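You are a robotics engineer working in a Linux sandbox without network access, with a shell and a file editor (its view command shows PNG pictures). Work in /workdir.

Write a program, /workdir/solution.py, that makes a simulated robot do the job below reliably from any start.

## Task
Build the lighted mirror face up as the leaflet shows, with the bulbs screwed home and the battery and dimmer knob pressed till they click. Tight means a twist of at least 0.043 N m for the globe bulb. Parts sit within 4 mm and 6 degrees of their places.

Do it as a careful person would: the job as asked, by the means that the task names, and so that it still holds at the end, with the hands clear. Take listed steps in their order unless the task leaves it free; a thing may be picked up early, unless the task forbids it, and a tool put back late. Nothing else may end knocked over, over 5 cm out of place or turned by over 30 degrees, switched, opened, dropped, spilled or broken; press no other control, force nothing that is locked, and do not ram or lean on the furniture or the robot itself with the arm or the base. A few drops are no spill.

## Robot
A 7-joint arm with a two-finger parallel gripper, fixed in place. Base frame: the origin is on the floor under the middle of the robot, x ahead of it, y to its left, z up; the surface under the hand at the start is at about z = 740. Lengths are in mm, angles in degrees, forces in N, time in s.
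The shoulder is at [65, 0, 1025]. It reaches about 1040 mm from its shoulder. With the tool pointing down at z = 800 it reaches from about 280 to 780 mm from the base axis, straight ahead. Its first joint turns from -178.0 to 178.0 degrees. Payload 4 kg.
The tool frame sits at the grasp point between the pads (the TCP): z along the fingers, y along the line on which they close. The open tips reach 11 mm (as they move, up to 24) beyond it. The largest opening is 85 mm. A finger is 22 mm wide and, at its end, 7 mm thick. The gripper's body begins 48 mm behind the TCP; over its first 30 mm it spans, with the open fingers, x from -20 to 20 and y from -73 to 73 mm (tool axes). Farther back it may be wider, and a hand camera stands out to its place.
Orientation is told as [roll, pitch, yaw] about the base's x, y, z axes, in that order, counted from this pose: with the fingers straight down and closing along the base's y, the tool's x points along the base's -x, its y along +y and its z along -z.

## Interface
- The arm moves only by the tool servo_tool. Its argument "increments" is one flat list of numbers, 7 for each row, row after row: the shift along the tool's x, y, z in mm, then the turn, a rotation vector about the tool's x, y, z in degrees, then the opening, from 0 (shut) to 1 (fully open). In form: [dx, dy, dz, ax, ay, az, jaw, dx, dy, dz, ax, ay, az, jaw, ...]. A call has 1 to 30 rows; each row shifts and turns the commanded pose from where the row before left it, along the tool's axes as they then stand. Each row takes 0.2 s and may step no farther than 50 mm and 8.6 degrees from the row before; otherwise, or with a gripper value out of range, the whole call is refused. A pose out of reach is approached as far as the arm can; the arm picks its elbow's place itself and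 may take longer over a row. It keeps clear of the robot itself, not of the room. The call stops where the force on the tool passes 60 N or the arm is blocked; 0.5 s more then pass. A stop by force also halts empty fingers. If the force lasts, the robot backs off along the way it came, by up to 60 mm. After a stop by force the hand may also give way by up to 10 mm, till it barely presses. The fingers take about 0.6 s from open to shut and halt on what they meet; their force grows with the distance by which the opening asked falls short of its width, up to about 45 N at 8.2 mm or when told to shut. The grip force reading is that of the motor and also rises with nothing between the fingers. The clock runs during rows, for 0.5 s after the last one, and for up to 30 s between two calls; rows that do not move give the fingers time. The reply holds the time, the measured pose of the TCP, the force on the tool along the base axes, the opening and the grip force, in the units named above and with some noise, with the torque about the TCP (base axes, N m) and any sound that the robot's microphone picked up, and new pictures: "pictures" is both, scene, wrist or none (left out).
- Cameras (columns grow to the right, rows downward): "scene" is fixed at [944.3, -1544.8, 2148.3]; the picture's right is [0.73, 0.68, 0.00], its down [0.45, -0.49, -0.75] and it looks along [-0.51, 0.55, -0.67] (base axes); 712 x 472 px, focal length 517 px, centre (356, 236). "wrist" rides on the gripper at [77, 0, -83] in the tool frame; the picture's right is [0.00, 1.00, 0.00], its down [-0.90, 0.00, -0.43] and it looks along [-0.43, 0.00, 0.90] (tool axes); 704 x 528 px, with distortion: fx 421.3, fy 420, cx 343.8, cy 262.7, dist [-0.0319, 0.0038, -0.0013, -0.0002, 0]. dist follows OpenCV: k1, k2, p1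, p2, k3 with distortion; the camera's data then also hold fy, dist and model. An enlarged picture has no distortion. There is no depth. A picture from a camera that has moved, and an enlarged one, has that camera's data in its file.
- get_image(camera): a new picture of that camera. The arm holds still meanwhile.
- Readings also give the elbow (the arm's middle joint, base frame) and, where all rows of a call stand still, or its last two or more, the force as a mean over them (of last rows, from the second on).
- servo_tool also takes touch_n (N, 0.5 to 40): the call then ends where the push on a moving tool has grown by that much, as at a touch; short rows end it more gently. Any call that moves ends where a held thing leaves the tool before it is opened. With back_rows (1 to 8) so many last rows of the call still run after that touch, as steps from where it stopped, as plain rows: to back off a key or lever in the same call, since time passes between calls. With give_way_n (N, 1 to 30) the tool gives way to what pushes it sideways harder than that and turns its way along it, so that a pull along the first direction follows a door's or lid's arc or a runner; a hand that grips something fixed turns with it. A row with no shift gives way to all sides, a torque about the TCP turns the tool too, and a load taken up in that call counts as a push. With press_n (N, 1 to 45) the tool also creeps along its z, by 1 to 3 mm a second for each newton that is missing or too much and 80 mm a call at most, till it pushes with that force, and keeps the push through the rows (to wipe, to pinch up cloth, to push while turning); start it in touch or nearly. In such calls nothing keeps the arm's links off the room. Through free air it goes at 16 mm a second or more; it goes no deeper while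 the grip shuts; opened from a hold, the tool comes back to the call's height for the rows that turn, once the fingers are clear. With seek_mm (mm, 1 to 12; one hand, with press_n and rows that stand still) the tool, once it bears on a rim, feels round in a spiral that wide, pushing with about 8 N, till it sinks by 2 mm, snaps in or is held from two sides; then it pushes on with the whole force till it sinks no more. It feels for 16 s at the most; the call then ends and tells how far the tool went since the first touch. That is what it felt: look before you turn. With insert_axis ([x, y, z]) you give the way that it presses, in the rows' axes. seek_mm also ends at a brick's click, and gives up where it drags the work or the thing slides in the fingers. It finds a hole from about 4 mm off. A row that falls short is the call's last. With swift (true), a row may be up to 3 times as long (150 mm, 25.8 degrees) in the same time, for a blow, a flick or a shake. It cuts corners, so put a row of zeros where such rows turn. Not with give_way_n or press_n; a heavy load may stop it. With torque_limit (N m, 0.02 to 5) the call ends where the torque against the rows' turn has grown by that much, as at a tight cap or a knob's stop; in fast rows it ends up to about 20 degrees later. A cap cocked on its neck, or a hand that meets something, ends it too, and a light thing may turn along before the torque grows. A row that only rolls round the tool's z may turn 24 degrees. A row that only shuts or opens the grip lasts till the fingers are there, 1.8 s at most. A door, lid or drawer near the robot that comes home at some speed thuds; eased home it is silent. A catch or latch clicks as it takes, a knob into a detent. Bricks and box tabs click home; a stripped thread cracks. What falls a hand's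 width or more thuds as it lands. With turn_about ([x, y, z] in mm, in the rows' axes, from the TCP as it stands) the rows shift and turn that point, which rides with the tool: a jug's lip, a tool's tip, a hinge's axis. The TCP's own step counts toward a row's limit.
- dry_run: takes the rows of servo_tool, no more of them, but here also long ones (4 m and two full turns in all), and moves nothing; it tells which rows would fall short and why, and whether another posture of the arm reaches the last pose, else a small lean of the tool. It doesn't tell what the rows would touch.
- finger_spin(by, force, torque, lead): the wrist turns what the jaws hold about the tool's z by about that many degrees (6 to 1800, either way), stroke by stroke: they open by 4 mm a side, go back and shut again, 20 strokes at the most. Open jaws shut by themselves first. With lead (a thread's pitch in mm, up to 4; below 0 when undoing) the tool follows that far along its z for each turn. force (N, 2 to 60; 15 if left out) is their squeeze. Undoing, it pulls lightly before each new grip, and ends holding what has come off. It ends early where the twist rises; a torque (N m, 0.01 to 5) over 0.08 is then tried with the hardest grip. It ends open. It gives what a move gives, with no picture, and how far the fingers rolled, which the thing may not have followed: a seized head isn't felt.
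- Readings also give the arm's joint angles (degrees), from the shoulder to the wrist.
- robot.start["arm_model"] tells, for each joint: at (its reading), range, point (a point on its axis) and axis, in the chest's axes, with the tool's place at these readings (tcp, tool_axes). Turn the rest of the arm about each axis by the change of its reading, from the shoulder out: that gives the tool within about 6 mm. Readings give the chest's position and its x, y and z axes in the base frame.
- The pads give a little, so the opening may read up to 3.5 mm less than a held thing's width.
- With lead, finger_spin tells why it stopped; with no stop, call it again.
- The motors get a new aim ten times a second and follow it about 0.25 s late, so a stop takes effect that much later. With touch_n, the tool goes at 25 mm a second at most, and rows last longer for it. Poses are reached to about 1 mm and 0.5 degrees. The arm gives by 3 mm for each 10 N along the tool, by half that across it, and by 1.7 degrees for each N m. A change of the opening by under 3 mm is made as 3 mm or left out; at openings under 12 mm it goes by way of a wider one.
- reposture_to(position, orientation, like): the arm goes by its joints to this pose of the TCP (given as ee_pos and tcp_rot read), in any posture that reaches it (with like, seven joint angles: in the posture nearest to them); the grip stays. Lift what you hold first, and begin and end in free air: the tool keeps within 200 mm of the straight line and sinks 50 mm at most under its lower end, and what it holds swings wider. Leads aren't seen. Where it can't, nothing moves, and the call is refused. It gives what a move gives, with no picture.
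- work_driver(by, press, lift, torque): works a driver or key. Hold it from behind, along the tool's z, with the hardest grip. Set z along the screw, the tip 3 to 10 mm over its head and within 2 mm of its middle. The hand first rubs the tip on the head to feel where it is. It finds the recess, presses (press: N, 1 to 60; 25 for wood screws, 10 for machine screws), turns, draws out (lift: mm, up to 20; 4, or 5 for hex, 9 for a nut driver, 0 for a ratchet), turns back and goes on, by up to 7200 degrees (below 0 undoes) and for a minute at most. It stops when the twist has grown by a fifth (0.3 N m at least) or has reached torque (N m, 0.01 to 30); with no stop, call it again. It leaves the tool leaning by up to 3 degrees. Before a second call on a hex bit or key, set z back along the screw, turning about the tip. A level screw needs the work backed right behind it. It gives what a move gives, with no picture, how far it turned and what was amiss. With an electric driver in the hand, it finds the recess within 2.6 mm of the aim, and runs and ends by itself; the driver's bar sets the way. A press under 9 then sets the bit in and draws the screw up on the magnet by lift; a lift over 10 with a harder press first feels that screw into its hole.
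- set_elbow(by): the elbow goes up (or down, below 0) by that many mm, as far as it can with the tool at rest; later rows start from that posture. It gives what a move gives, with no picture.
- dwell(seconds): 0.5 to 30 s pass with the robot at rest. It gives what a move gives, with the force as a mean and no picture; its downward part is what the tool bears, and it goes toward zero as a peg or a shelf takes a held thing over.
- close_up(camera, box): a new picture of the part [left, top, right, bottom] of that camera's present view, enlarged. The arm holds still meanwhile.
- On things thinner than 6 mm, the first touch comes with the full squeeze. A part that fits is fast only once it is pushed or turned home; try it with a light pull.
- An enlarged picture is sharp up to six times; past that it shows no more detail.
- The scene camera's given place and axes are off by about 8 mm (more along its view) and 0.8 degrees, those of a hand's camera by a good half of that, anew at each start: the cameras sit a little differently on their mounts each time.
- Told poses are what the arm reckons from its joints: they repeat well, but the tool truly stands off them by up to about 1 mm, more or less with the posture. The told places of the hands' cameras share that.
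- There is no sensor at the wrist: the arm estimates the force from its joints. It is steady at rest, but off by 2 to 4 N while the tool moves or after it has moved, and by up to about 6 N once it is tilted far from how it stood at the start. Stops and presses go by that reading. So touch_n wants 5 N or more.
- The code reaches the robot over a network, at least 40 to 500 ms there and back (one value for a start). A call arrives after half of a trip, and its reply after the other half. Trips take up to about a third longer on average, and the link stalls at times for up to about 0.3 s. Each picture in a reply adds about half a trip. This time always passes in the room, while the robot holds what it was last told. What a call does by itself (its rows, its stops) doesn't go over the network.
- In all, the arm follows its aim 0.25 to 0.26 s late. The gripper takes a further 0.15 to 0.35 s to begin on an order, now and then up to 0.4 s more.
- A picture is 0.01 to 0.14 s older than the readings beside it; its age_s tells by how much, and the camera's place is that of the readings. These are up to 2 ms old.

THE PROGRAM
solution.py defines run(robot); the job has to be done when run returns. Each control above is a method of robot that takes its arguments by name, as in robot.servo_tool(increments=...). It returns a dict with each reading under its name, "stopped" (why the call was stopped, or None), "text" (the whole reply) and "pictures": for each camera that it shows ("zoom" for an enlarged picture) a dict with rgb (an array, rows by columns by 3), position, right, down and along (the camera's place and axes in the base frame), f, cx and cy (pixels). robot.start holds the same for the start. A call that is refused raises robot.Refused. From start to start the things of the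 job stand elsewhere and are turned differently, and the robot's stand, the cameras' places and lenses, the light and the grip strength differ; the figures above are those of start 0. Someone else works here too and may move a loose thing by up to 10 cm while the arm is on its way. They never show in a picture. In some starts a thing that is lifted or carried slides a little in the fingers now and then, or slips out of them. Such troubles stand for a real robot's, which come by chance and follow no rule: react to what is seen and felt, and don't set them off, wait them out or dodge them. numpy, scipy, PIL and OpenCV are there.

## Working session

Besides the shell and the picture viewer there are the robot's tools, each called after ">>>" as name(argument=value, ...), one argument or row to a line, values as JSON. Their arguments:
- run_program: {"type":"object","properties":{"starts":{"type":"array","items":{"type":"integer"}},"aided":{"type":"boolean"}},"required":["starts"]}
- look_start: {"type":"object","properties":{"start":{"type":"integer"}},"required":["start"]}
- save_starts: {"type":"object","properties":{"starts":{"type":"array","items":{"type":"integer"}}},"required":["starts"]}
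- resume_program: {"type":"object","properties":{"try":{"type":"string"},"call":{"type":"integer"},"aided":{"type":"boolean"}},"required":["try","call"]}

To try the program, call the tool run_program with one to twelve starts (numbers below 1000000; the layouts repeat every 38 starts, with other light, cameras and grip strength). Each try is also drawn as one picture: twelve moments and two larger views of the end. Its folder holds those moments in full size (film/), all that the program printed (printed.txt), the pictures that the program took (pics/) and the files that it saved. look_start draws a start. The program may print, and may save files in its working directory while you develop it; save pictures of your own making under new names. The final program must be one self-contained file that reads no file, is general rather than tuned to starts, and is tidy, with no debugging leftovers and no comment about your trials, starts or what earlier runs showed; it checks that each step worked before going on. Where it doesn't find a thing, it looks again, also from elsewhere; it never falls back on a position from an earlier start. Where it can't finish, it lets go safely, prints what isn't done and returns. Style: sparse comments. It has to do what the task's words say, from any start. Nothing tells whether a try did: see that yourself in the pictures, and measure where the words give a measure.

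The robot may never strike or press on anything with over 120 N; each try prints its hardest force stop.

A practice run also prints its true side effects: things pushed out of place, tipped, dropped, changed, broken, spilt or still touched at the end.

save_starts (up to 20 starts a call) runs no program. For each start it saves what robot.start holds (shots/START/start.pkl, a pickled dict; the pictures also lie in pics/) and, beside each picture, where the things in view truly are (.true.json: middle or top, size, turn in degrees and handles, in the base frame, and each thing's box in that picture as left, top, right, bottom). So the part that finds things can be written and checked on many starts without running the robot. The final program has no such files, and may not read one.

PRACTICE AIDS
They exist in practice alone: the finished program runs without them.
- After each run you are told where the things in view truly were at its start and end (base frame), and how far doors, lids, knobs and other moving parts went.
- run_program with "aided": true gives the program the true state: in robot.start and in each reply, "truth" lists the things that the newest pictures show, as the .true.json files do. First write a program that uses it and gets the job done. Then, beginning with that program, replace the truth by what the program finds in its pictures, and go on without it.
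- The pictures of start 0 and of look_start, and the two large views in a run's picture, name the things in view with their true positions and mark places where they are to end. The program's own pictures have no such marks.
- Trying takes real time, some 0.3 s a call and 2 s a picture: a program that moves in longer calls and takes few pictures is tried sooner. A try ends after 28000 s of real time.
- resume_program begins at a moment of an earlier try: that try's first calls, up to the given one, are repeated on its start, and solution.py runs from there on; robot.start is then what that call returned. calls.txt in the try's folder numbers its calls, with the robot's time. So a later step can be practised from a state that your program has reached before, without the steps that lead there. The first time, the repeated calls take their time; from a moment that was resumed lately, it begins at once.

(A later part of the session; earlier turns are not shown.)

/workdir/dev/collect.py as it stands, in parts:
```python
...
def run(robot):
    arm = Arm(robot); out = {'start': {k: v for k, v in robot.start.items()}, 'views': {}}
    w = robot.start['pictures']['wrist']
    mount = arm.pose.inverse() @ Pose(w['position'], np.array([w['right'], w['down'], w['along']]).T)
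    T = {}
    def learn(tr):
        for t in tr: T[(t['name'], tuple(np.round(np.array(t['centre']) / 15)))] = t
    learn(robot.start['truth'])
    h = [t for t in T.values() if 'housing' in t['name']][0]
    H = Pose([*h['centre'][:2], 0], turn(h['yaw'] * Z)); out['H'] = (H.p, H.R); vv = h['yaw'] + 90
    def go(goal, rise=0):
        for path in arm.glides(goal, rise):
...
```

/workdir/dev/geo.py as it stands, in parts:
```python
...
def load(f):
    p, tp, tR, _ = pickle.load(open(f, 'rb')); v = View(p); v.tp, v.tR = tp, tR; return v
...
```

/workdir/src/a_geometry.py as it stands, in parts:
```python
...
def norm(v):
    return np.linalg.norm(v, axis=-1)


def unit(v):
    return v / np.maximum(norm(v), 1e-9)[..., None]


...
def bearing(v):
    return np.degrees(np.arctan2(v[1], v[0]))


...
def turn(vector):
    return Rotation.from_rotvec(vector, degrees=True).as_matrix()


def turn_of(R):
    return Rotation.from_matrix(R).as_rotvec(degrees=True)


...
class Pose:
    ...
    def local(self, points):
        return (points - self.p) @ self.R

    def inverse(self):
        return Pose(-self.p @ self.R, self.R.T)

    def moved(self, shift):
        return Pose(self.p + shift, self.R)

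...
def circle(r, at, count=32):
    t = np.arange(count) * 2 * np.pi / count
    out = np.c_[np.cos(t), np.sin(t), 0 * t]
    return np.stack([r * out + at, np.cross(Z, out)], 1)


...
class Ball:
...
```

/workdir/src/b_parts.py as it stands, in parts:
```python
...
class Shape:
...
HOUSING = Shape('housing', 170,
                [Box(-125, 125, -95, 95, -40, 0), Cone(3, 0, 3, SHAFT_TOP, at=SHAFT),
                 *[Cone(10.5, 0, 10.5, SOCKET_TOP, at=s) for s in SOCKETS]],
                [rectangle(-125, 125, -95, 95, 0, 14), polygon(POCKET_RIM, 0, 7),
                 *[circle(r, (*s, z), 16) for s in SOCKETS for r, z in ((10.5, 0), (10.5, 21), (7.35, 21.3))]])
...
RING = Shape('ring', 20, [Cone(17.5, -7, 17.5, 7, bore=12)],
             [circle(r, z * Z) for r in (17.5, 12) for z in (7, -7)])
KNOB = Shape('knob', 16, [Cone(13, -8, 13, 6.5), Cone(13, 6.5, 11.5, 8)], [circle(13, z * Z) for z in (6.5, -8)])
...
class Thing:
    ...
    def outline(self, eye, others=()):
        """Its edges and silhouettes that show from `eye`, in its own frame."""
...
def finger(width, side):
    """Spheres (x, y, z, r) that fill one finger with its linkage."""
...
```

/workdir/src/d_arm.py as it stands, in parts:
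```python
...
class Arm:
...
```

>>> run_program(
  starts=[1,7,24],
  aided=true,
)

```text
start 1: the program ran to its end; ended at 66 s after 77 calls; force stops 0; side effects: none; picture: runs/019_start1/film.png
truly, at the start (base frame, mm): mirror housing middle [330.0, 471.0, 777.0], turned -45.0 degrees; mirror pane middle [103.0, 662.0, 771.0], turned -45.0 degrees; trim ring middle [423.0, 283.0, 753.0], turned -57.0 degrees; trim ring middle [406.0, 211.0, 753.0], turned -158.0 degrees; trim ring middle [497.0, 202.0, 753.0], turned 126.0 degrees; trim ring middle [142.0, 411.0, 753.0], turned 89.0 degrees; trim ring middle [582.0, 187.0, 753.0], turned -147.0 degrees; trim ring middle [459.0, 146.0, 753.0], turned -45.0 degrees; battery pack middle [197.0, 337.0, 754.0], turned -131.0 degrees; globe bulb middle [358.0, 161.0, 757.0], turned 135.0 degrees; globe bulb middle [510.0, 291.0, 775.0], turned -45.0 degrees; globe bulb middle [510.0, 113.0, 762.0], turned -105.0 degrees; globe bulb middle [595.0, 469.0, 756.0], turned -171.0 degrees; globe bulb middle [559.0, 340.0, 775.0], turned -45.0 degrees; globe bulb middle [609.0, 291.0, 775.0], turned -45.0 degrees; black dimmer knob middle [273.0, 294.0, 754.0], turned -179.0 degrees
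truly, at the end (base frame, mm): mirror housing middle [330.0, 471.0, 777.0], turned -45.0 degrees; mirror pane middle [103.0, 662.0, 771.0], turned -45.0 degrees; trim ring middle [423.0, 283.0, 753.0], turned -57.0 degrees; trim ring middle [406.0, 211.0, 753.0], turned -158.0 degrees; trim ring middle [497.0, 202.0, 753.0], turned 126.0 degrees; trim ring middle [142.0, 411.0, 753.0], turned 89.0 degrees; trim ring middle [582.0, 187.0, 753.0], turned -147.0 degrees; trim ring middle [459.0, 146.0, 753.0], turned -45.0 degrees; battery pack middle [197.0, 337.0, 754.0], turned -131.0 degrees; globe bulb middle [358.0, 161.0, 757.0], turned 135.0 degrees; globe bulb middle [510.0, 291.0, 775.0], turned -45.0 degrees; globe bulb middle [510.0, 113.0, 762.0], turned -105.0 degrees; globe bulb middle [595.0, 469.0, 756.0], turned -171.0 degrees; globe bulb middle [559.0, 340.0, 775.0], turned -45.0 degrees; globe bulb middle [609.0, 291.0, 775.0], turned -45.0 degrees; black dimmer knob middle [273.0, 294.0, 754.0], turned -179.0 degrees
dict_keys(['stopped', 'text', 'taken', 'truth', 'pictures']) {'stopped': None, 'text': 'every row is in reach', 'every row is in reach': '', 'truth': [{'name': 'mirror housing', 'centre': [330.0, 471.0, 777.0], 'size': [250.0, 190.0, 62.0], 'yaw': -45.0, 'tilt': 0, 'foot_top_z': [746.0, 808.0]}, {'name': 'mirror pane', 'centre': [103.0, 662.0, 771.0], 'size': [280.0, 220.0, 3.0], 'yaw': -45.0, 'tilt': 0, 'foot_top_z': [770.0, 773.0]}, {'name': 'trim ring', 'centre': [423.0, 283.0, 753.0], 'size': [35.0, 35.0, 14.0], 'yaw': -57.0, 'tilt': 0, 'foot_top_z': [746.0, 760.0]}, {'name': 'trim ring', 'centre': [406.0, 211.0, 753.0], 'size': [35.0, 35.0, 14.0], 'yaw': -158.0, 'tilt': 0, 'foot_top_z': [746.0, 760.0]}, {'name': 'trim ring', 'centre':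 [497.0, 202.0, 753.0], 'size': [35.0, 35.0, 14.0], 'yaw': 126.0, 'tilt': 0, 'foot_top_z': [746.0, 760.0]}, {'name': 'trim ring', 'centre': [142.0, 411.0, 753.0], 'size': [35.0, 35.0, 14.0], 'yaw': 89.0, 'tilt': 0, 'foot_top_z': [746.0, 760.0]}, {'name': 'trim ring', 'centre': [582.0, 187.0, 753.0], 'size': [35.0, 35.0, 14.0], 'yaw': -147.0, 'tilt': 0, 'foot_top_z': [746.0, 760.0]}, {'name': 'trim ring', 'centre': [459.0, 146.0, 753.0], 'size': [35.0, 35.0, 14.0], 'yaw': -45.0, 'tilt': 0, 'foot_top_z': [746.0, 760.0]}, {'name': 'battery pack', 'centre': [197.0, 337.0, 754.0], 'size': [70.0, 45.0, 16.0], 'yaw': -131.0, 'tilt': 9, 'foot_top_z': [740.0, 768.0]}, {'name': 'globe bulb', 'centre': [358.0, 161.0, 757.0], 'size': [38.0, 38.0, 54.0], 'yaw': 135.0, 'tilt': 80, 'foot_top_z': [730.0, 784.0]}, {'name': 'globe bulb', 'centre': [510.0, 291.0, 775.0], 'size': [38.0, 38.0, 54.0], 'yaw': -45.0, 'tilt': 0, 'foot_top_z': [748.0, 802.0]}, {'name': 'globe bulb', 'centre': [510.0, 113.0, 762.0], 'size': [38.0, 38.0, 54.0], 'yaw': -105.0, 'tilt': 68, 'foot_top_z': [731.0, 792.0]}, {'name': 'globe bulb', 'centre': [595.0, 469.0, 756.0], 'size': [38.0, 38.0, 54.0], 'yaw': -171.0, 'tilt': 68, 'foot_top_z': [721.0, 790.0]}, {'name': 'globe bulb', 'centre': [559.0, 340.0, 775.0], 'size': [38.0, 38.0, 54.0], 'yaw': -45.0, 'tilt': 0, 'foot_top_z': [748.0, 802.0]}, {'name': 'globe bulb', 'centre': [609.0, 291.0, 775.0], 'size': [38.0, 38.0, 54.0], 'yaw': -45.0, 'tilt': 0, 'foot_top_z': [748.0, 802.0]}, {'name': 'black dimmer knob', 'centre': [273.0, 294.0, 754.0], 'size': [26.0, 26.0, 16.0], 'yaw': -179.0, 'tilt': 0, 'foot_top_z': [746.0, 762.0]}], 'pictures': {}}

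start 7: the program ran to its end; ended at 88 s after 89 calls; force stops 0; side effects: none; picture: runs/019_start7/film.png
truly, at the start (base frame, mm): mirror housing middle [383.0, 476.0, 777.0], turned -44.0 degrees; mirror pane middle [154.0, 663.0, 771.0], turned -44.0 degrees; trim ring middle [370.0, 296.0, 753.0], turned 24.0 degrees; trim ring middle [512.0, 270.0, 753.0], turned 149.0 degrees; trim ring middle [577.0, 190.0, 753.0], turned 125.0 degrees; trim ring middle [489.0, 94.0, 750.0], turned -22.0 degrees; trim ring middle [469.0, 201.0, 753.0], turned -44.0 degrees; trim ring middle [518.0, 154.0, 753.0], turned -44.0 degrees; battery pack middle [225.0, 379.0, 754.0], turned 15.0 degrees; globe bulb middle [516.0, 347.0, 775.0], turned -44.0 degrees; globe bulb middle [566.0, 299.0, 775.0], turned -44.0 degrees; globe bulb middle [645.0, 225.0, 766.0], turned -101.0 degrees; globe bulb middle [758.0, 337.0, 756.0], turned 19.0 degrees; globe bulb middle [671.0, 378.0, 765.0], turned 23.0 degrees; globe bulb middle [665.0, 300.0, 775.0], turned -44.0 degrees; black dimmer knob middle [145.0, 459.0, 754.0], turned -64.0 degrees
truly, at the end (base frame, mm): mirror housing middle [383.0, 476.0, 777.0], turned -44.0 degrees; mirror pane middle [154.0, 663.0, 771.0], turned -44.0 degrees; trim ring middle [370.0, 296.0, 753.0], turned 24.0 degrees; trim ring middle [512.0, 270.0, 753.0], turned 149.0 degrees; trim ring middle [577.0, 190.0, 753.0], turned 125.0 degrees; trim ring middle [489.0, 94.0, 750.0], turned -22.0 degrees; trim ring middle [469.0, 201.0, 753.0], turned -44.0 degrees; trim ring middle [518.0, 154.0, 753.0], turned -44.0 degrees; battery pack middle [225.0, 379.0, 754.0], turned 15.0 degrees; globe bulb middle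 [516.0, 347.0, 775.0], turned -44.0 degrees; globe bulb middle [566.0, 299.0, 775.0], turned -44.0 degrees; globe bulb middle [645.0, 225.0, 766.0], turned -101.0 degrees; globe bulb middle [758.0, 337.0, 756.0], turned 19.0 degrees; globe bulb middle [665.0, 300.0, 775.0], turned -44.0 degrees; black dimmer knob middle [145.0, 459.0, 754.0], turned -64.0 degrees; project board middle [359.0, 451.0, 755.0], turned -44.0 degrees
dict_keys(['stopped', 'text', 'taken', 'truth', 'pictures']) {'stopped': None, 'text': 'every row is in reach', 'every row is in reach': '', 'truth': [{'name': 'mirror housing', 'centre': [383.0, 476.0, 777.0], 'size': [250.0, 190.0, 62.0], 'yaw': -44.0, 'tilt': 0, 'foot_top_z': [746.0, 808.0]}, {'name': 'mirror pane', 'centre': [154.0, 663.0, 771.0], 'size': [280.0, 220.0, 3.0], 'yaw': -44.0, 'tilt': 0, 'foot_top_z': [770.0, 773.0]}, {'name': 'trim ring', 'centre': [370.0, 296.0, 753.0], 'size': [35.0, 35.0, 14.0], 'yaw': 24.0, 'tilt': 0, 'foot_top_z': [746.0, 760.0]}, {'name': 'trim ring', 'centre': [512.0, 270.0, 753.0], 'size': [35.0, 35.0, 14.0], 'yaw': 149.0, 'tilt': 0, 'foot_top_z': [746.0, 760.0]}, {'name': 'trim ring', 'centre': [577.0, 190.0, 753.0], 'size': [35.0, 35.0, 14.0], 'yaw': 125.0, 'tilt': 0, 'foot_top_z': [746.0, 760.0]}, {'name': 'trim ring', 'centre': [489.0, 94.0, 750.0], 'size': [35.0, 35.0, 14.0], 'yaw': -22.0, 'tilt': 11, 'foot_top_z': [739.0, 761.0]}, {'name': 'trim ring', 'centre': [469.0, 201.0, 753.0], 'size': [35.0, 35.0, 14.0], 'yaw': -44.0, 'tilt': 0, 'foot_top_z': [746.0, 760.0]}, {'name': 'trim ring', 'centre': [518.0, 154.0, 753.0], 'size': [35.0, 35.0, 14.0], 'yaw': -44.0, 'tilt': 0, 'foot_top_z': [746.0, 760.0]}, {'name': 'battery pack', 'centre': [225.0, 379.0, 754.0], 'size': [70.0, 45.0, 16.0], 'yaw': 15.0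, 'tilt': 0, 'foot_top_z': [746.0, 762.0]}, {'name': 'globe bulb', 'centre': [516.0, 347.0, 775.0], 'size': [38.0, 38.0, 54.0], 'yaw': -44.0, 'tilt': 0, 'foot_top_z': [748.0, 802.0]}, {'name': 'globe bulb', 'centre': [566.0, 299.0, 775.0], 'size': [38.0, 38.0, 54.0], 'yaw': -44.0, 'tilt': 0, 'foot_top_z': [748.0, 802.0]}, {'name': 'globe bulb', 'centre': [645.0, 225.0, 766.0], 'size': [38.0, 38.0, 54.0], 'yaw': -101.0, 'tilt': 100, 'foot_top_z': [739.0, 792.0]}, {'name': 'globe bulb', 'centre': [758.0, 337.0, 756.0], 'size': [38.0, 38.0, 54.0], 'yaw': 19.0, 'tilt': 68, 'foot_top_z': [721.0, 790.0]}, {'name': 'globe bulb', 'centre': [671.0, 378.0, 765.0], 'size': [38.0, 38.0, 54.0], 'yaw': 23.0, 'tilt': 139, 'foot_top_z': [730.0, 800.0]}, {'name': 'globe bulb', 'centre': [665.0, 300.0, 775.0], 'size': [38.0, 38.0, 54.0], 'yaw': -44.0, 'tilt': 0, 'foot_top_z': [748.0, 802.0]}, {'name': 'black dimmer knob', 'centre': [145.0, 459.0, 754.0], 'size': [26.0, 26.0, 16.0], 'yaw': -64.0, 'tilt': 0, 'foot_top_z': [746.0, 762.0]}], 'pictures': {}}

start 24: the program ran to its end; ended at 71 s after 75 calls; force stops 0; side effects: none; picture: runs/019_start24/film.png
truly, at the start (base frame, mm): mirror housing middle [388.0, 630.0, 777.0], turned -46.0 degrees; mirror pane middle [164.0, 823.0, 771.0], turned -46.0 degrees; trim ring middle [690.0, 351.0, 753.0], turned -72.0 degrees; trim ring middle [488.0, 416.0, 753.0], turned 148.0 degrees; trim ring middle [537.0, 338.0, 753.0], turned 54.0 degrees; trim ring middle [328.0, 457.0, 753.0], turned 170.0 degrees; trim ring middle [466.0, 352.0, 753.0], turned -46.0 degrees; trim ring middle [532.0, 255.0, 753.0], turned -168.0 degrees; battery pack middle [272.0, 526.0, 754.0], turned 74.0 degrees; globe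 bulb middle [465.0, 485.0, 762.0], turned 99.0 degrees; globe bulb middle [566.0, 447.0, 775.0], turned -46.0 degrees; globe bulb middle [615.0, 397.0, 775.0], turned -46.0 degrees; globe bulb middle [749.0, 570.0, 756.0], turned -69.0 degrees; globe bulb middle [616.0, 496.0, 775.0], turned -46.0 degrees; globe bulb middle [611.0, 326.0, 762.0], turned 27.0 degrees; black dimmer knob middle [180.0, 597.0, 754.0], turned -87.0 degrees
truly, at the end (base frame, mm): mirror housing middle [388.0, 630.0, 777.0], turned -46.0 degrees; mirror pane middle [164.0, 823.0, 771.0], turned -46.0 degrees; trim ring middle [690.0, 351.0, 753.0], turned -72.0 degrees; trim ring middle [488.0, 416.0, 753.0], turned 148.0 degrees; trim ring middle [537.0, 338.0, 753.0], turned 54.0 degrees; trim ring middle [328.0, 457.0, 753.0], turned 170.0 degrees; trim ring middle [466.0, 352.0, 753.0], turned -46.0 degrees; trim ring middle [532.0, 255.0, 753.0], turned -168.0 degrees; battery pack middle [272.0, 526.0, 754.0], turned 74.0 degrees; globe bulb middle [465.0, 485.0, 762.0], turned 99.0 degrees; globe bulb middle [566.0, 447.0, 775.0], turned -46.0 degrees; globe bulb middle [615.0, 397.0, 775.0], turned -46.0 degrees; globe bulb middle [749.0, 570.0, 756.0], turned -69.0 degrees; globe bulb middle [616.0, 496.0, 775.0], turned -46.0 degrees; globe bulb middle [611.0, 326.0, 762.0], turned 27.0 degrees; black dimmer knob middle [180.0, 597.0, 754.0], turned -87.0 degrees
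ng', 'centre': [388.0, 630.0, 777.0], 'size': [250.0, 190.0, 62.0], 'yaw': -46.0, 'tilt': 0, 'foot_top_z': [746.0, 808.0]}, {'name': 'mirror pane', 'centre': [164.0, 823.0, 771.0], 'size': [280.0, 220.0, 3.0], 'yaw': -46.0, 'tilt': 0, 'foot_top_z': [770.0, 773.0]}, {'name': 'trim ring', 'centre': [690.0, 351.0, 753.0], 'size': [35.0, 35.0, 14.0], 'yaw': -72.0, 'tilt': 0, 'foot_top_z': [746.0, 760.0]}, {'name': 'trim ring', 'centre': [488.0, 416.0, 753.0], 'size': [35.0, 35.0, 14.0], 'yaw': 148.0, 'tilt': 0, 'foot_top_z': [746.0, 760.0]}, {'name': 'trim ring', 'centre': [537.0, 338.0, 753.0], 'size': [35.0, 35.0, 14.0], 'yaw': 54.0, 'tilt': 0, 'foot_top_z': [746.0, 760.0]}, {'name': 'trim ring', 'centre': [328.0, 457.0, 753.0], 'size': [35.0, 35.0, 14.0], 'yaw': 170.0, 'tilt': 0, 'foot_top_z': [746.0, 760.0]}, {'name': 'trim ring', 'centre': [466.0, 352.0, 753.0], 'size': [35.0, 35.0, 14.0], 'yaw': -46.0, 'tilt': 0, 'foot_top_z': [746.0, 760.0]}, {'name': 'trim ring', 'centre': [532.0, 255.0, 753.0], 'size': [35.0, 35.0, 14.0], 'yaw': -168.0, 'tilt': 0, 'foot_top_z': [746.0, 760.0]}, {'name': 'battery pack', 'centre': [272.0, 526.0, 754.0], 'size': [70.0, 45.0, 16.0], 'yaw': 74.0, 'tilt': 0, 'foot_top_z': [746.0, 762.0]}, {'name': 'globe bulb', 'centre': [465.0, 485.0, 762.0], 'size': [38.0, 38.0, 54.0], 'yaw': 99.0, 'tilt': 68, 'foot_top_z': [727.0, 796.0]}, {'name': 'globe bulb', 'centre': [566.0, 447.0, 775.0], 'size': [38.0, 38.0, 54.0], 'yaw': -46.0, 'tilt': 0, 'foot_top_z': [748.0, 802.0]}, {'name': 'globe bulb', 'centre': [615.0, 397.0, 775.0], 'size': [38.0, 38.0, 54.0], 'yaw': -46.0, 'tilt': 0, 'foot_top_z': [748.0, 802.0]}, {'name': 'globe bulb', 'centre': [749.0, 570.0, 756.0], 'size': [38.0, 38.0, 54.0], 'yaw': -69.0, 'tilt': 68, 'foot_top_z': [725.0, 786.0]},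 {'name': 'globe bulb', 'centre': [616.0, 496.0, 775.0], 'size': [38.0, 38.0, 54.0], 'yaw': -46.0, 'tilt': 0, 'foot_top_z': [748.0, 802.0]}, {'name': 'globe bulb', 'centre': [611.0, 326.0, 762.0], 'size': [38.0, 38.0, 54.0], 'yaw': 27.0, 'tilt': 68, 'foot_top_z': [731.0, 792.0]}, {'name': 'black dimmer knob', 'centre': [180.0, 597.0, 754.0], 'size': [26.0, 26.0, 16.0], 'yaw': -87.0, 'tilt': 0, 'foot_top_z': [746.0, 762.0]}], 'pictures': {}}
no way [  9.  43. 960.] -29.326191806163934 -28.331076252424793
no way [-280.  -15. 1003.] -23.12671967509158 -43.761862046332084
no way [338. 201. 868.] -42.62375445144892 3.204456305299459
no way [248. 208. 868.] -42.63369301793864 -3.2301157454274403
```

```bash
cd /workdir; ls runs
```

```text
002_start1
004_start0
005_start0
006_start0
007_start0
008_start0
009_start0
010_start0
011_start0
012_start0
013_start0
014_start0
015_start0
016_start0
017_start0
018_start0
019_start1
019_start24
019_start7
```

```bash
cd /workdir; cat > dev/sheet.py <<'EOF'
import sys,pickle,cv2,numpy as np
d=pickle.load(open(sys.argv[1],'rb')); names=sys.argv[4:] or list(d['views']); cols=int(sys.argv[2]); sc=float(sys.argv[3]); ims=[]
for n in names:
    a=cv2.resize(cv2.imdecode(d['views'][n][0]['rgb'],1)[:,:,::-1],None,fx=sc,fy=sc,interpolation=cv2.INTER_AREA); cv2.putText(a,n,(4,16),0,.55,(0,255,255),2); ims.append(a)
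while len(ims)%cols: ims.append(ims[0]*0)
cv2.imwrite('/tmp/a.png',np.vstack([np.hstack(ims[i:i+cols]) for i in range(0,len(ims),cols)]))
EOF
for s in 1 7 24; do cp runs/019_start$s/set.pkl data/set$s.pkl; done; ls -la data; python dev/sheet.py data/set1.pkl 4 0.68 first c0 c1 c2 c3 s0 s1 s2 s3 s4 s5 side
```

```text
total 41740
drwxr-xr-x 2 agent agent     4096 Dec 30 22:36 .
drwxr-xr-x 9 agent agent     4096 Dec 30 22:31 ..
-rw-r--r-- 1 agent agent 14206113 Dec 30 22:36 set1.pkl
-rw-r--r-- 1 agent agent 11980640 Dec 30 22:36 set24.pkl
-rw-r--r-- 1 agent agent 16540767 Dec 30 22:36 set7.pkl
```

View /tmp/a.png

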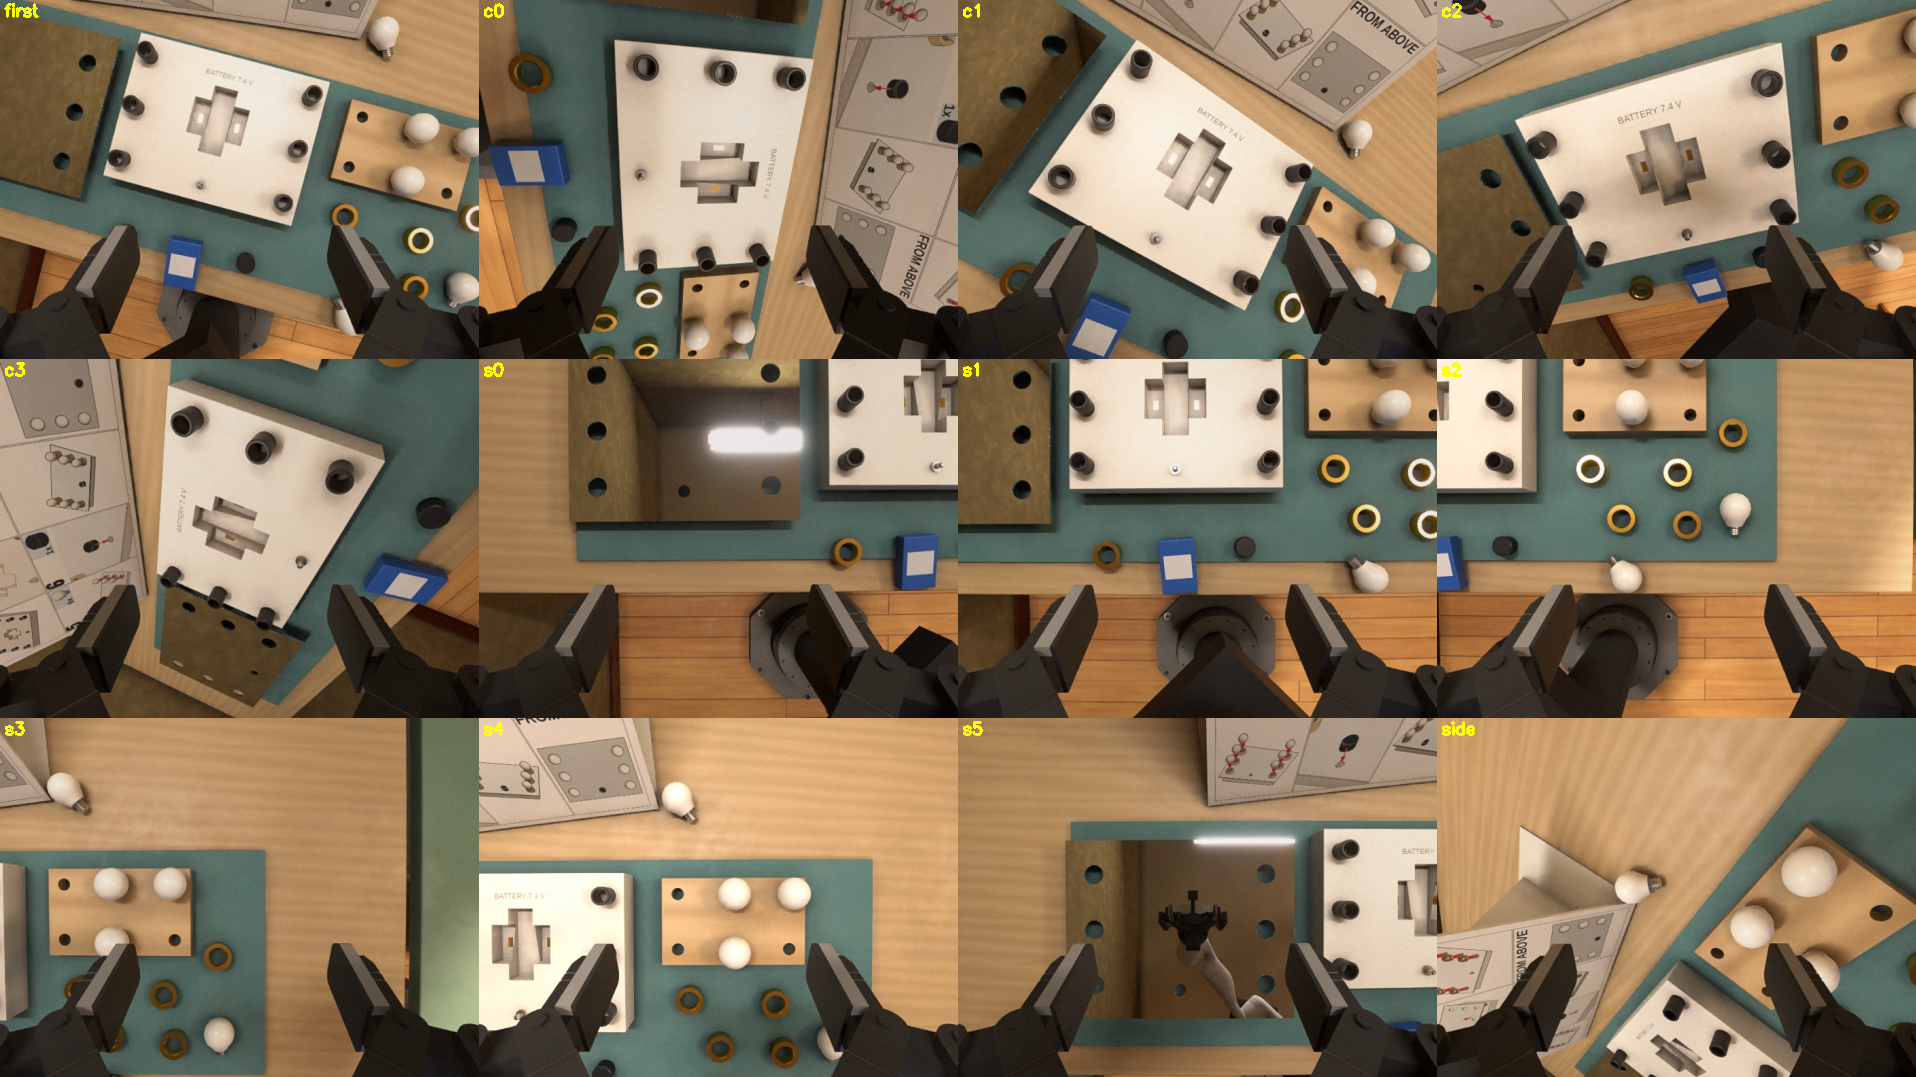

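```bash
cd /workdir; cat > src/c_vision.py <<'EOF'

# ---------------------------------------------------------------- seeing

def camera_pose(picture):
    axes = np.array([picture['right'], picture['down'], picture['along']], float).T
    return Pose(picture['position'], Rotation.from_matrix(axes).as_matrix())


class Camera:
    """The wrist camera's told place on the tool, and the correction found for it."""

    def __init__(self, mount):
        self.mount, self.correction = mount, Pose()


class View:
    def __init__(self, picture, camera, width):
        self.camera, self.width, self.told = camera, width, camera_pose(picture)
        self.tool = self.told @ camera.mount.inverse()
        self.rgb = picture['rgb']
        self.focal = np.array([picture['f'], picture.get('fy', picture['f'])])
        self.centre = np.array([picture['cx'], picture['cy']]) - 0.5
        self.lens = np.array(picture.get('dist', np.zeros(5)), float)

    @property
    def pose(self):
        return self.told @ self.camera.correction

    def project(self, points, pose=None):
        q = (pose or self.pose).local(points)
        depth = np.maximum(q[..., 2], 1)
        x, y = np.clip(q[..., 0] / depth, -2, 2), np.clip(q[..., 1] / depth, -2, 2)
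        k1, k2, p1, p2, k3 = self.lens
        r = x * x + y * y
        g = 1 + r * (k1 + r * (k2 + r * k3)) + 2 * (p1 * y + p2 * x)
        return np.stack([x * g + p2 * r, y * g + p1 * r], -1) * self.focal + self.centre

    def cast(self, pixels, z):
        """Where these pixels' rays meet the level z."""
        flat = cv2.undistortPoints(((pixels - self.centre) / self.focal).reshape(-1, 1, 2), np.eye(3), self.lens)[:, 0]
        rays = np.c_[flat, np.ones(len(flat))] @ self.pose.R.T
        return self.pose.p + rays * (z - self.pose.p[2]) / np.minimum(rays[:, 2:], -1e-3)

    def scale(self, point):
        return self.focal[0] / max(self.pose.local(point)[2], 50)

    @cached_property
    def clear(self):
        """The pixels that the fingers don't cover."""
        mask = np.zeros(self.rgb.shape[:2], np.uint8)
        mask[3:-3, 3:-3] = 1
        corners = np.array(list(product((-1, 1), repeat=3)))
        for side in (1, -1):
            spheres = finger(self.width, side)
            for part in (spheres[:42], spheres[40:][spheres[40:, 2] > -55]):
                points = (part[:, None, :3] + corners * (part[:, 3, None, None] + 0.8)).reshape(-1, 3)
                cv2.fillConvexPoly(mask, cv2.convexHull(self.project(self.tool(points)).astype(np.int32)), 0)
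        return mask.astype(bool)

    def pixel(self, uv):
        rows, columns = self.rgb.shape[:2]
        return np.clip(uv[..., 1] + 0.5, 0, rows - 1).astype(int), np.clip(uv[..., 0] + 0.5, 0, columns - 1).astype(int)

    def colours(self, points):
        pixels = self.pixel(self.project(points))
        return self.rgb[pixels][self.clear[pixels]].astype(float)

    def slopes(self, blur):
        """Colour gradients along x and y, relative to the brightness nearby."""
        image = cv2.GaussianBlur(self.rgb.astype(np.float32), (0, 0), blur)
        level = cv2.GaussianBlur(image.mean(2), (0, 0), 3)[..., None] + 50
        return [cv2.Sobel(image, -1, dx, 1 - dx) * (blur / 8) / level for dx in (1, 0)]

    @cached_property
    def sharp(self):
        return np.dstack(self.slopes(0.8)).astype(np.float16)

    @cached_property
    def grain(self):
        """Per pixel, the edge direction doubled, as a complex number that is small where there is no clear edge."""
        gx, gy = self.slopes(1.1)
        xx, yy, xy = (gx * gx).sum(2), (gy * gy).sum(2), (gx * gy).sum(2)
        field = np.dstack([xx - yy, 2 * xy]) / (xx + yy + 0.025 ** 2)[..., None]
        return cv2.GaussianBlur(field, (0, 0), 0.8).view(np.complex64)[..., 0] * self.clear

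    def trace(self, pose, curve):
        """Pixels and normals of a curve."""
        uv = self.project(pose(curve[:, 0]))
        along = unit(self.project(pose(curve[:, 0] + 0.05 * curve[:, 1])) - uv)
        return uv, along[:, ::-1] * (1, -1)

    def edges(self, uv, normals, reach):
        """Along each normal the likeliest edge within about `reach` pixels: its offset and its clearness, 0 to 1."""
        steps = np.arange(-np.ceil(2 * reach + 1), np.ceil(2 * reach + 1.1), 0.5)
        spots = uv[:, None] + normals[:, None] * steps[:, None]
        corner = np.floor(spots)
        share, g = spots - corner, 0
        for offset in product((0, 1), repeat=2):
            g = g + self.sharp[self.pixel(corner + offset)] * np.prod(np.where(offset, share, 1 - share), -1)[..., None]
        nx, ny = normals.T[:, :, None, None]
        across, along = norm(g[..., :3] * nx + g[..., 3:] * ny), norm(g[..., :3] * ny - g[..., 3:] * nx)
        a, b, c = across[:, :-2], across[:, 1:-1], across[:, 2:]
        strength = np.maximum(b - 1.5 * along[:, 1:-1], 0) * ((b >= a) & (b > c))
        clearness = strength ** 2 / (strength ** 2 + 0.02 ** 2)
        offsets = steps[1:-1] + 0.25 * (a - c) / np.minimum(a - 2 * b + c, -1e-9)
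        best = np.arange(len(uv)), (clearness * strength ** 0.25 * np.exp(-0.5 * (steps[1:-1] / reach) ** 2)).argmax(1)
        return np.clip(offsets[best], -99, 99), clearness[best]


def shown(thing, view, others=()):
    curve = thing.outline(view.pose.p, others)
    return curve[view.clear[view.pixel(view.project(thing.pose(curve[:, 0])))]]


def scan(thing, views, shifts, others=()):
    """How well the thing's outline meets the views' edges after each of these shifts, up to 1."""
    total, seen, most = 0, 0, 1
    for view in views:
        curve = thing.outline(view.pose.p, others)
        normals = view.trace(thing.pose, curve)[1] @ [1, 1j]
        pixels = view.pixel(view.project(thing.pose(curve[:, 0]) + shifts[:, None]))
        total = total + (view.grain[pixels] @ np.conj(normals ** 2)).real
        seen, most = seen + view.clear[pixels].sum(1), max(most, len(curve))
    return total / np.maximum(seen, 0.7 * most)


def grid(reach, step):
    ticks = np.arange(-(reach // step), reach // step + 1) * step
    return np.array(list(product(ticks, ticks, [0])), float)


def matches(thing, view, curve, reach):
    uv, normals = view.trace(thing.pose, curve)
    offsets, clearness = view.edges(uv, normals, reach)
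    return uv + normals * offsets[:, None], normals, clearness


def fit(thing, views, shift, spin, others=(), reach=2.5, free_camera=False):
    """Pull the thing's outline onto the edges within about `reach` mm.

    `shift` and `spin` say how far it is likely to be off, along and about its own axes.
    """
    start, camera = thing.pose, views[0].camera
    spread = np.r_[np.broadcast_to(shift, 3), np.broadcast_to(spin, 3), [5, 5, 5, 1, 1, 1] * free_camera]
    x = np.zeros(len(spread))

    def settle(x):
        d = x * spread
        thing.pose = start @ Pose(d[:3], turn(d[3:6]))
        if free_camera:
            camera.correction = Pose(d[6:9], turn(d[9:]))

    def misses(x):
        settle(x)
        return np.concatenate([((view.project(thing.pose(curve[:, 0])) - spots) * normals).sum(1) * weights
                               for view, curve, spots, normals, weights in pairs] + [0.5 * x])

    for stage, share in enumerate((1, 0.7, 0.5, 0.3, 0.2, 0.15)):
        if stage in (0, 3):
            curves = [shown(thing, view, others) for view in views]
        pairs = []
        for view, curve in zip(views, curves):
            pixels = max(reach * share * view.scale(thing.pose.p), 1.2)
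            spots, normals, clearness = matches(thing, view, curve, pixels)
            miss = ((view.project(thing.pose(curve[:, 0])) - spots) * normals).sum(1)
            pairs.append((view, curve, spots, normals, np.sqrt(clearness / (1 + (1.5 * miss / pixels) ** 2))))
        x = least_squares(misses, x, method='lm' if len(misses(x)) > len(x) else 'trf', diff_step=None, max_nfev=4 * len(x)).x
        settle(x)
    return agreement(thing, views, others)


def agreement(thing, views, others=()):
    """The share of the thing's visible outline that lies on edges."""
    total, count = 0, 0
    for view in views:
        curve = shown(thing, view, others)
        slack = 0.6 + 0.25 * view.scale(thing.pose.p)
        offsets, clearness = view.edges(*view.trace(thing.pose, curve), slack)
        total, count = total + (clearness * np.exp(-0.5 * (offsets / slack) ** 2)).sum(), count + len(curve)
    return total / max(count, 30)

EOF
cat > dev/lib.py <<'EOF'
import glob, pickle, time, sys
for f in sorted(glob.glob('/workdir/src/[a-y]_*.py')): exec(compile(open(f).read(), f, 'exec'))
np.set_printoptions(suppress=True, precision=2, linewidth=170)
def load(s):
    d = pickle.load(open(f'/workdir/data/set{s}.pkl', 'rb')); st = d['start']
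    class Rb: start = st
    cam = Camera(Arm(Rb).pose.inverse() @ camera_pose(st['pictures']['wrist'])); V = {}
    for n, (p, w) in d['views'].items():
        p['rgb'] = cv2.imdecode(p['rgb'], 1); V[n] = View(p, cam, w)
    return d, V, cam, Pose(*d['H'])
def draw(v, things, others=(), k=2, box=None):
    im = v.rgb[:, :, ::-1].copy(); im[~v.clear] = im[~v.clear] // 2 + np.array([60, 0, 60], np.uint8)
    im = cv2.resize(im, None, fx=k, fy=k, interpolation=cv2.INTER_CUBIC)
    for t in things:
        for p in v.project(t.pose(shown(t, v, others)[:, 0])): cv2.circle(im, tuple(np.round(((p + .5) * k - .5) * 8).astype(int)), 9, (0, 0, 255), -1, cv2.LINE_AA, 3)
    if box is not None:
        c = ((v.project(box[0]) + .5) * k).astype(int); r = int(box[1]); im = cv2.copyMakeBorder(im, 900, 900, 900, 900, 0); c = np.clip(c + 900, r, 2000); im = im[c[1] - r:c[1] + r, c[0] - r:c[0] + r]
    return im
def sheet(ims, cols, out='/tmp/a.png'):
    ims = list(ims)
    while len(ims) % cols: ims.append(ims[0] * 0)
    cv2.imwrite(out, np.vstack([np.hstack(ims[i:i + cols]) for i in range(0, len(ims), cols)]))
def calibrated(s):
    d, V, cam, H = load(s); h = Thing(HOUSING, H.moved(786 * Z)); vs = [V[n] for n in V if n[0] in 'fc']
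    fit(h, vs, 10, (.01, .01, 3), reach=6, free_camera=True); a = fit(h, vs, 10, (.01, .01, 3), reach=2, free_camera=True)
    return d, V, cam, H, h, a
EOF
cat > /tmp/t.py <<'EOF'
exec(open('/workdir/dev/lib.py').read())
for s in (1,7,24):
    t=time.time(); d,V,cam,H,h,a=calibrated(s)
    print(s,a,H.local(h.pose.p),bearing(h.pose.R[:,0]),cam.correction.p,turn_of(cam.correction.R),time.time()-t,[round(agreement(h,[V[n]]),2) for n in V if n[0] in 'fcs'])
sheet([draw(V['c1'],[h],k=1.4),draw(V['c3'],[h],k=1.4)],2)
EOF
python /tmp/t.py
```

```text
1 0.7554263389057081 [  0.02  -0.6  785.03] -45.16076524133661 [ 1.53  0.86 -8.5 ] [-0.11 -0.47  0.4 ] 1.1258153915405273 [np.float64(0.73), np.float64(0.82), np.float64(0.79), np.float64(0.72), np.float64(0.71), np.float64(0.5), np.float64(0.72), np.float64(0.51), np.float64(0.31), np.float64(0.52), np.float64(0.42), np.float64(0.64)]
7 0.7696879579143903 [ -0.09   0.53 785.13] -43.98408856551129 [-0.62 -1.1   6.48] [-0.1   0.44  0.33] 1.1102969646453857 [np.float64(0.75), np.float64(0.82), np.float64(0.81), np.float64(0.74), np.float64(0.74), np.float64(0.74), np.float64(0.76), np.float64(0.73), np.float64(0.0), np.float64(0.65), np.float64(0.68), np.float64(0.71)]
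24 0.7320458482902538 [ -0.3   -0.71 786.06] -45.334202884657465 [-3.94  2.04 -4.28] [-0.15  0.09 -0.22] 0.8599827289581299 [np.float64(0.72), np.float64(0.77), np.float64(0.78), np.float64(0.66), np.float64(0.28), np.float64(0.59), np.float64(0.36), np.float64(0.0), np.float64(0.41), np.float64(0.29)]
```

View /tmp/a.png

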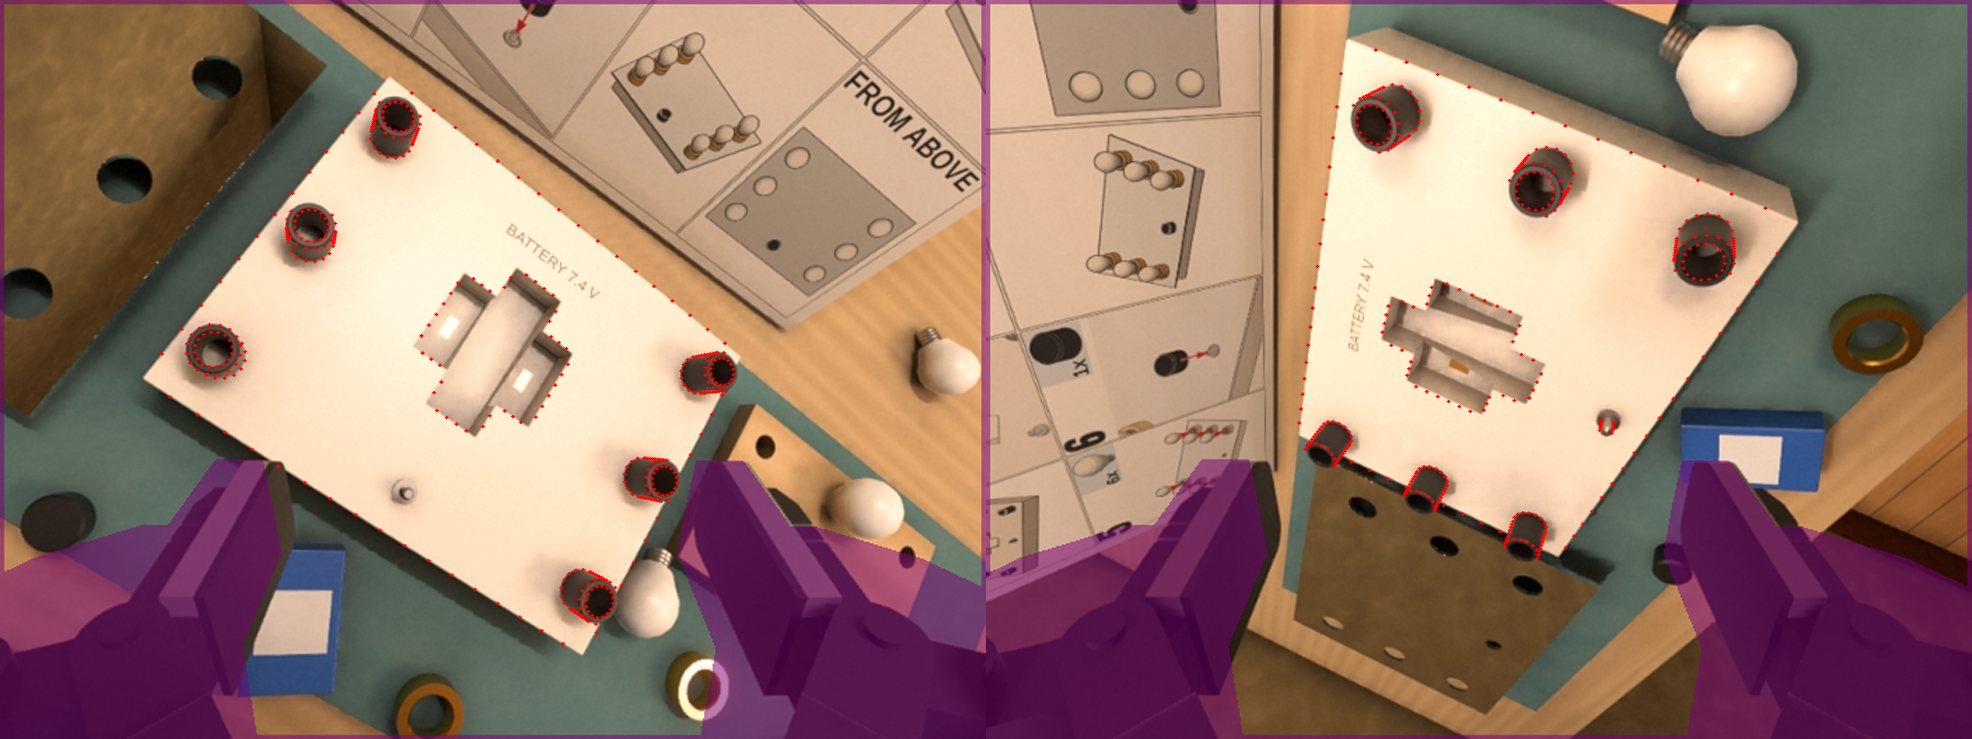

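```bash
cd /workdir; python - <<'EOF'
import re
s=open('src/c_vision.py').read()
old=s[s.index("def scan("):s.index("def grid(")]
new='''def scan(thing, views, shifts, others=()):
    """How well the thing's outline meets the views' edges after each of these small shifts, up to 1."""
    total, seen, most = 0, 0, 1
    for view in views:
        curve = thing.outline(view.pose.p, others)
        uv, normals = view.trace(thing.pose, curve)
        drift = np.array([view.trace(thing.pose.moved(axis), curve)[0] - uv for axis in (X, Y, Z)], np.float32)
        pixels = view.pixel(np.tensordot(shifts.astype(np.float32), drift, 1) + uv.astype(np.float32))
        total = total + (view.grain[pixels] @ np.conj((normals @ [1, 1j]) ** 2).astype(np.complex64)).real
        seen, most = seen + view.clear[pixels].sum(1), max(most, len(curve))
    return total / np.maximum(seen, 0.7 * most)


def sightings(shape, view, places, floor):
    """The spots, best first, within 30 mm of these poses where the shape's outline scores above `floor`."""
    found, shifts = [], grid(30, 2)
    for place in places:
        if view.frames(place.p, 40):
            scores = scan(Thing(shape, place), [view], shifts @ place.R.T)
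            found += [(scores[i], place.moved(place.R @ shifts[i])) for i in np.flatnonzero(scores > floor)]
    kept = []
    for score, pose in sorted(found, key=lambda f: -f[0]):
        if all(norm(pose.p - other.p) > 14 for _, other in kept):
            kept.append((score, pose))
    return kept


'''
s=s.replace(old,new)
s=s.replace('''    def scale(self, point):''','''    def frames(self, point, margin=0):
        uv = self.project(point)
        return (uv > -margin).all() and (uv < np.add(self.rgb.shape[1::-1], margin)).all()

    def scale(self, point):''')
s=s.replace('''    @cached_property
    def clear(self):
        """The pixels that the fingers don't cover."""
''','''    def mask_fingers(self, margin):
''').replace("(part[:, 3, None, None] + 0.8)","(part[:, 3, None, None] + margin)").replace("        return mask.astype(bool)\n","        self.clear = mask.astype(bool)\n")
s=s.replace("""        self.lens = np.array(picture.get('dist', np.zeros(5)), float)
""","""        self.lens = np.array(picture.get('dist', np.zeros(5)), float)
        self.mask_fingers(camera.doubt)
""").replace("self.mount, self.correction = mount, Pose()","self.mount, self.correction, self.doubt = mount, Pose(), 5")
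s=s.replace("for part in (spheres[:42], spheres[40:][spheres[40:, 2] > -55]):","for part in (spheres[:44], spheres[42:46], spheres[44:][spheres[44:, 2] > -50]):")
open('src/c_vision.py','w').write(s)
s=open('dev/lib.py').read()
s=s.replace("    return d, V, cam, H, h, a","    cam.doubt = .8\n    for v in V.values(): v.mask_fingers(.8)\n    return d, V, cam, H, h, a")
open('dev/lib.py','w').write(s)
EOF
cat > /tmp/t.py <<'EOF'
exec(open('/workdir/dev/lib.py').read())
GLOBE=Shape('bulb',20,[Ball(18.75)],[])
for s in (1,7,24):
    d,V,cam,H,h,a=calibrated(s)
    for shape,z,nm in ((RING,752,'ring'),(KNOB,753,'knob'),(GLOBE,768,'bulb')):
        tr=np.array([t['centre'] for t in d['truth'] if nm in t['name']]); t=time.time(); good=[[] for _ in tr]; bad=[]
        places=[H@Pose((u,v,z)) for u in range(-450,500,60) for v in range(-210,250,60)]
        for n,v in V.items():
            if n[0] not in 's': continue
            for sc,p in sightings(shape,v,places,.2):
                e=norm((tr-p.p)[:,:2])
                if e.min()<(8 if nm!='bulb' else 20): good[e.argmin()].append(int(sc*100))
                else: bad.append((int(sc*100),n,*H.local(p.p)[:2].astype(int).tolist()))
        print(s,nm,round(time.time()-t,1),good,len(bad),sorted(bad)[::-1][:7])
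sheet([draw(V['s1'],[],k=1.4),draw(V['s3'],[],k=1.4)],2)
EOF
python /tmp/t.py
```

```text
1 ring 1.8 [[89, 90, 86], [87, 95, 86], [82, 93, 84, 87], [84, 82], [88, 92], [80, 94, 78, 83]] 208 [(64, 's3', 378, -123), (64, 's1', 86, -168), (60, 's2', 383, -114), (57, 's4', 258, -5), (57, 's1', 114, -61), (56, 's4', 333, 71), (55, 's3', 239, 71)]
1 knob 2.5 [[86, 79]] 736 [(87, 's2', 322, -137), (85, 's2', 236, -130), (84, 's0', -90, -176), (83, 's2', 198, -67), (83, 's1', 200, -67), (81, 's2', 380, -21), (81, 's2', 310, -69)]
1 bulb 1.7 [[77, 33, 77, 20], [63, 23, 69, 66, 26, 93, 39, 28], [77, 23, 94, 22, 24], [75, 32, 25, 68, 23, 21, 62], [48, 25, 20, 61, 27, 87, 32, 93, 80, 34], [28, 51, 29, 90, 94, 79, 23]] 579 [(90, 's1', 192, -72), (88, 's4', 200, -62), (88, 's2', 376, -27), (88, 's2', 320, -139), (87, 's2', 240, -132), (86, 's3', 382, -19), (86, 's1', 228, -133)]
7 ring 1.6 [[91, 82, 80], [86, 92, 86], [93, 86, 86], [70], [84, 94, 81, 82], [75, 95, 81, 80]] 220 [(57, 's4', 184, -5), (56, 's4', 260, -6), (55, 's3', 372, 155), (53, 's1', 114, -60), (53, 's1', -121, -62), (52, 's4', 336, 72), (51, 's3', 372, -2)]
7 knob 2.5 [[71, 82, 79]] 746 [(89, 's2', 322, -138), (86, 's2', 252, -138), (85, 's1', 116, -138), (84, 's2', 340, -68), (83, 's2', 234, -56), (78, 's1', 236, -57), (76, 's4', 338, -74)]
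7 bulb 1.6 [[70, 25, 79, 23, 85, 23, 93, 89, 25], [55, 25, 73, 22, 79, 34, 92, 39, 22], [85, 22, 84, 46, 35], [73, 65, 62], [72, 64, 52], [24, 38, 90, 23, 21, 93, 75, 24, 20]] 590 [(87, 's1', 112, -140), (86, 's4', 122, -130), (86, 's2', 336, -74), (86, 's2', 254, -137), (85, 's3', 342, -66), (85, 's2', 320, -140), (85, 's2', 238, -59)]
24 ring 1.4 [[84, 94, 90], [87, 93, 87], [74, 92, 83, 82], [93, 77], [85, 93, 83], [93, 79, 60]] 203 [(58, 's4', 156, -58), (58, 's3', 316, -1), (58, 's2', 152, -46), (57, 's4', 260, -4), (56, 's4', 336, -3), (56, 's3', 374, -63), (56, 's2', 378, -49)]
24 knob 2.4 [[79, 77]] 654 [(86, 's3', 410, 24), (85, 's2', 252, -136), (84, 's2', 220, -74), (84, 's1', 86, -162), (83, 's2', 370, -156), (83, 's2', 314, -91), (80, 's4', 412, 24)]
24 bulb 1.5 [[77, 36, 82, 30, 50, 20, 84, 49], [64, 26, 70, 21, 67, 93, 34], [44, 31, 75, 26, 93, 22, 20, 92, 80], [82, 23, 75, 65, 22], [38, 54, 23, 90, 33, 92, 82, 33], [80, 30, 84, 21, 36]] 484 [(89, 's4', 404, 26), (89, 's2', 254, -138), (88, 's2', 312, -97), (87, 's3', 318, -89), (87, 's2', 368, -158), (86, 's4', 224, -69), (86, 's3', 412, 24)]
```

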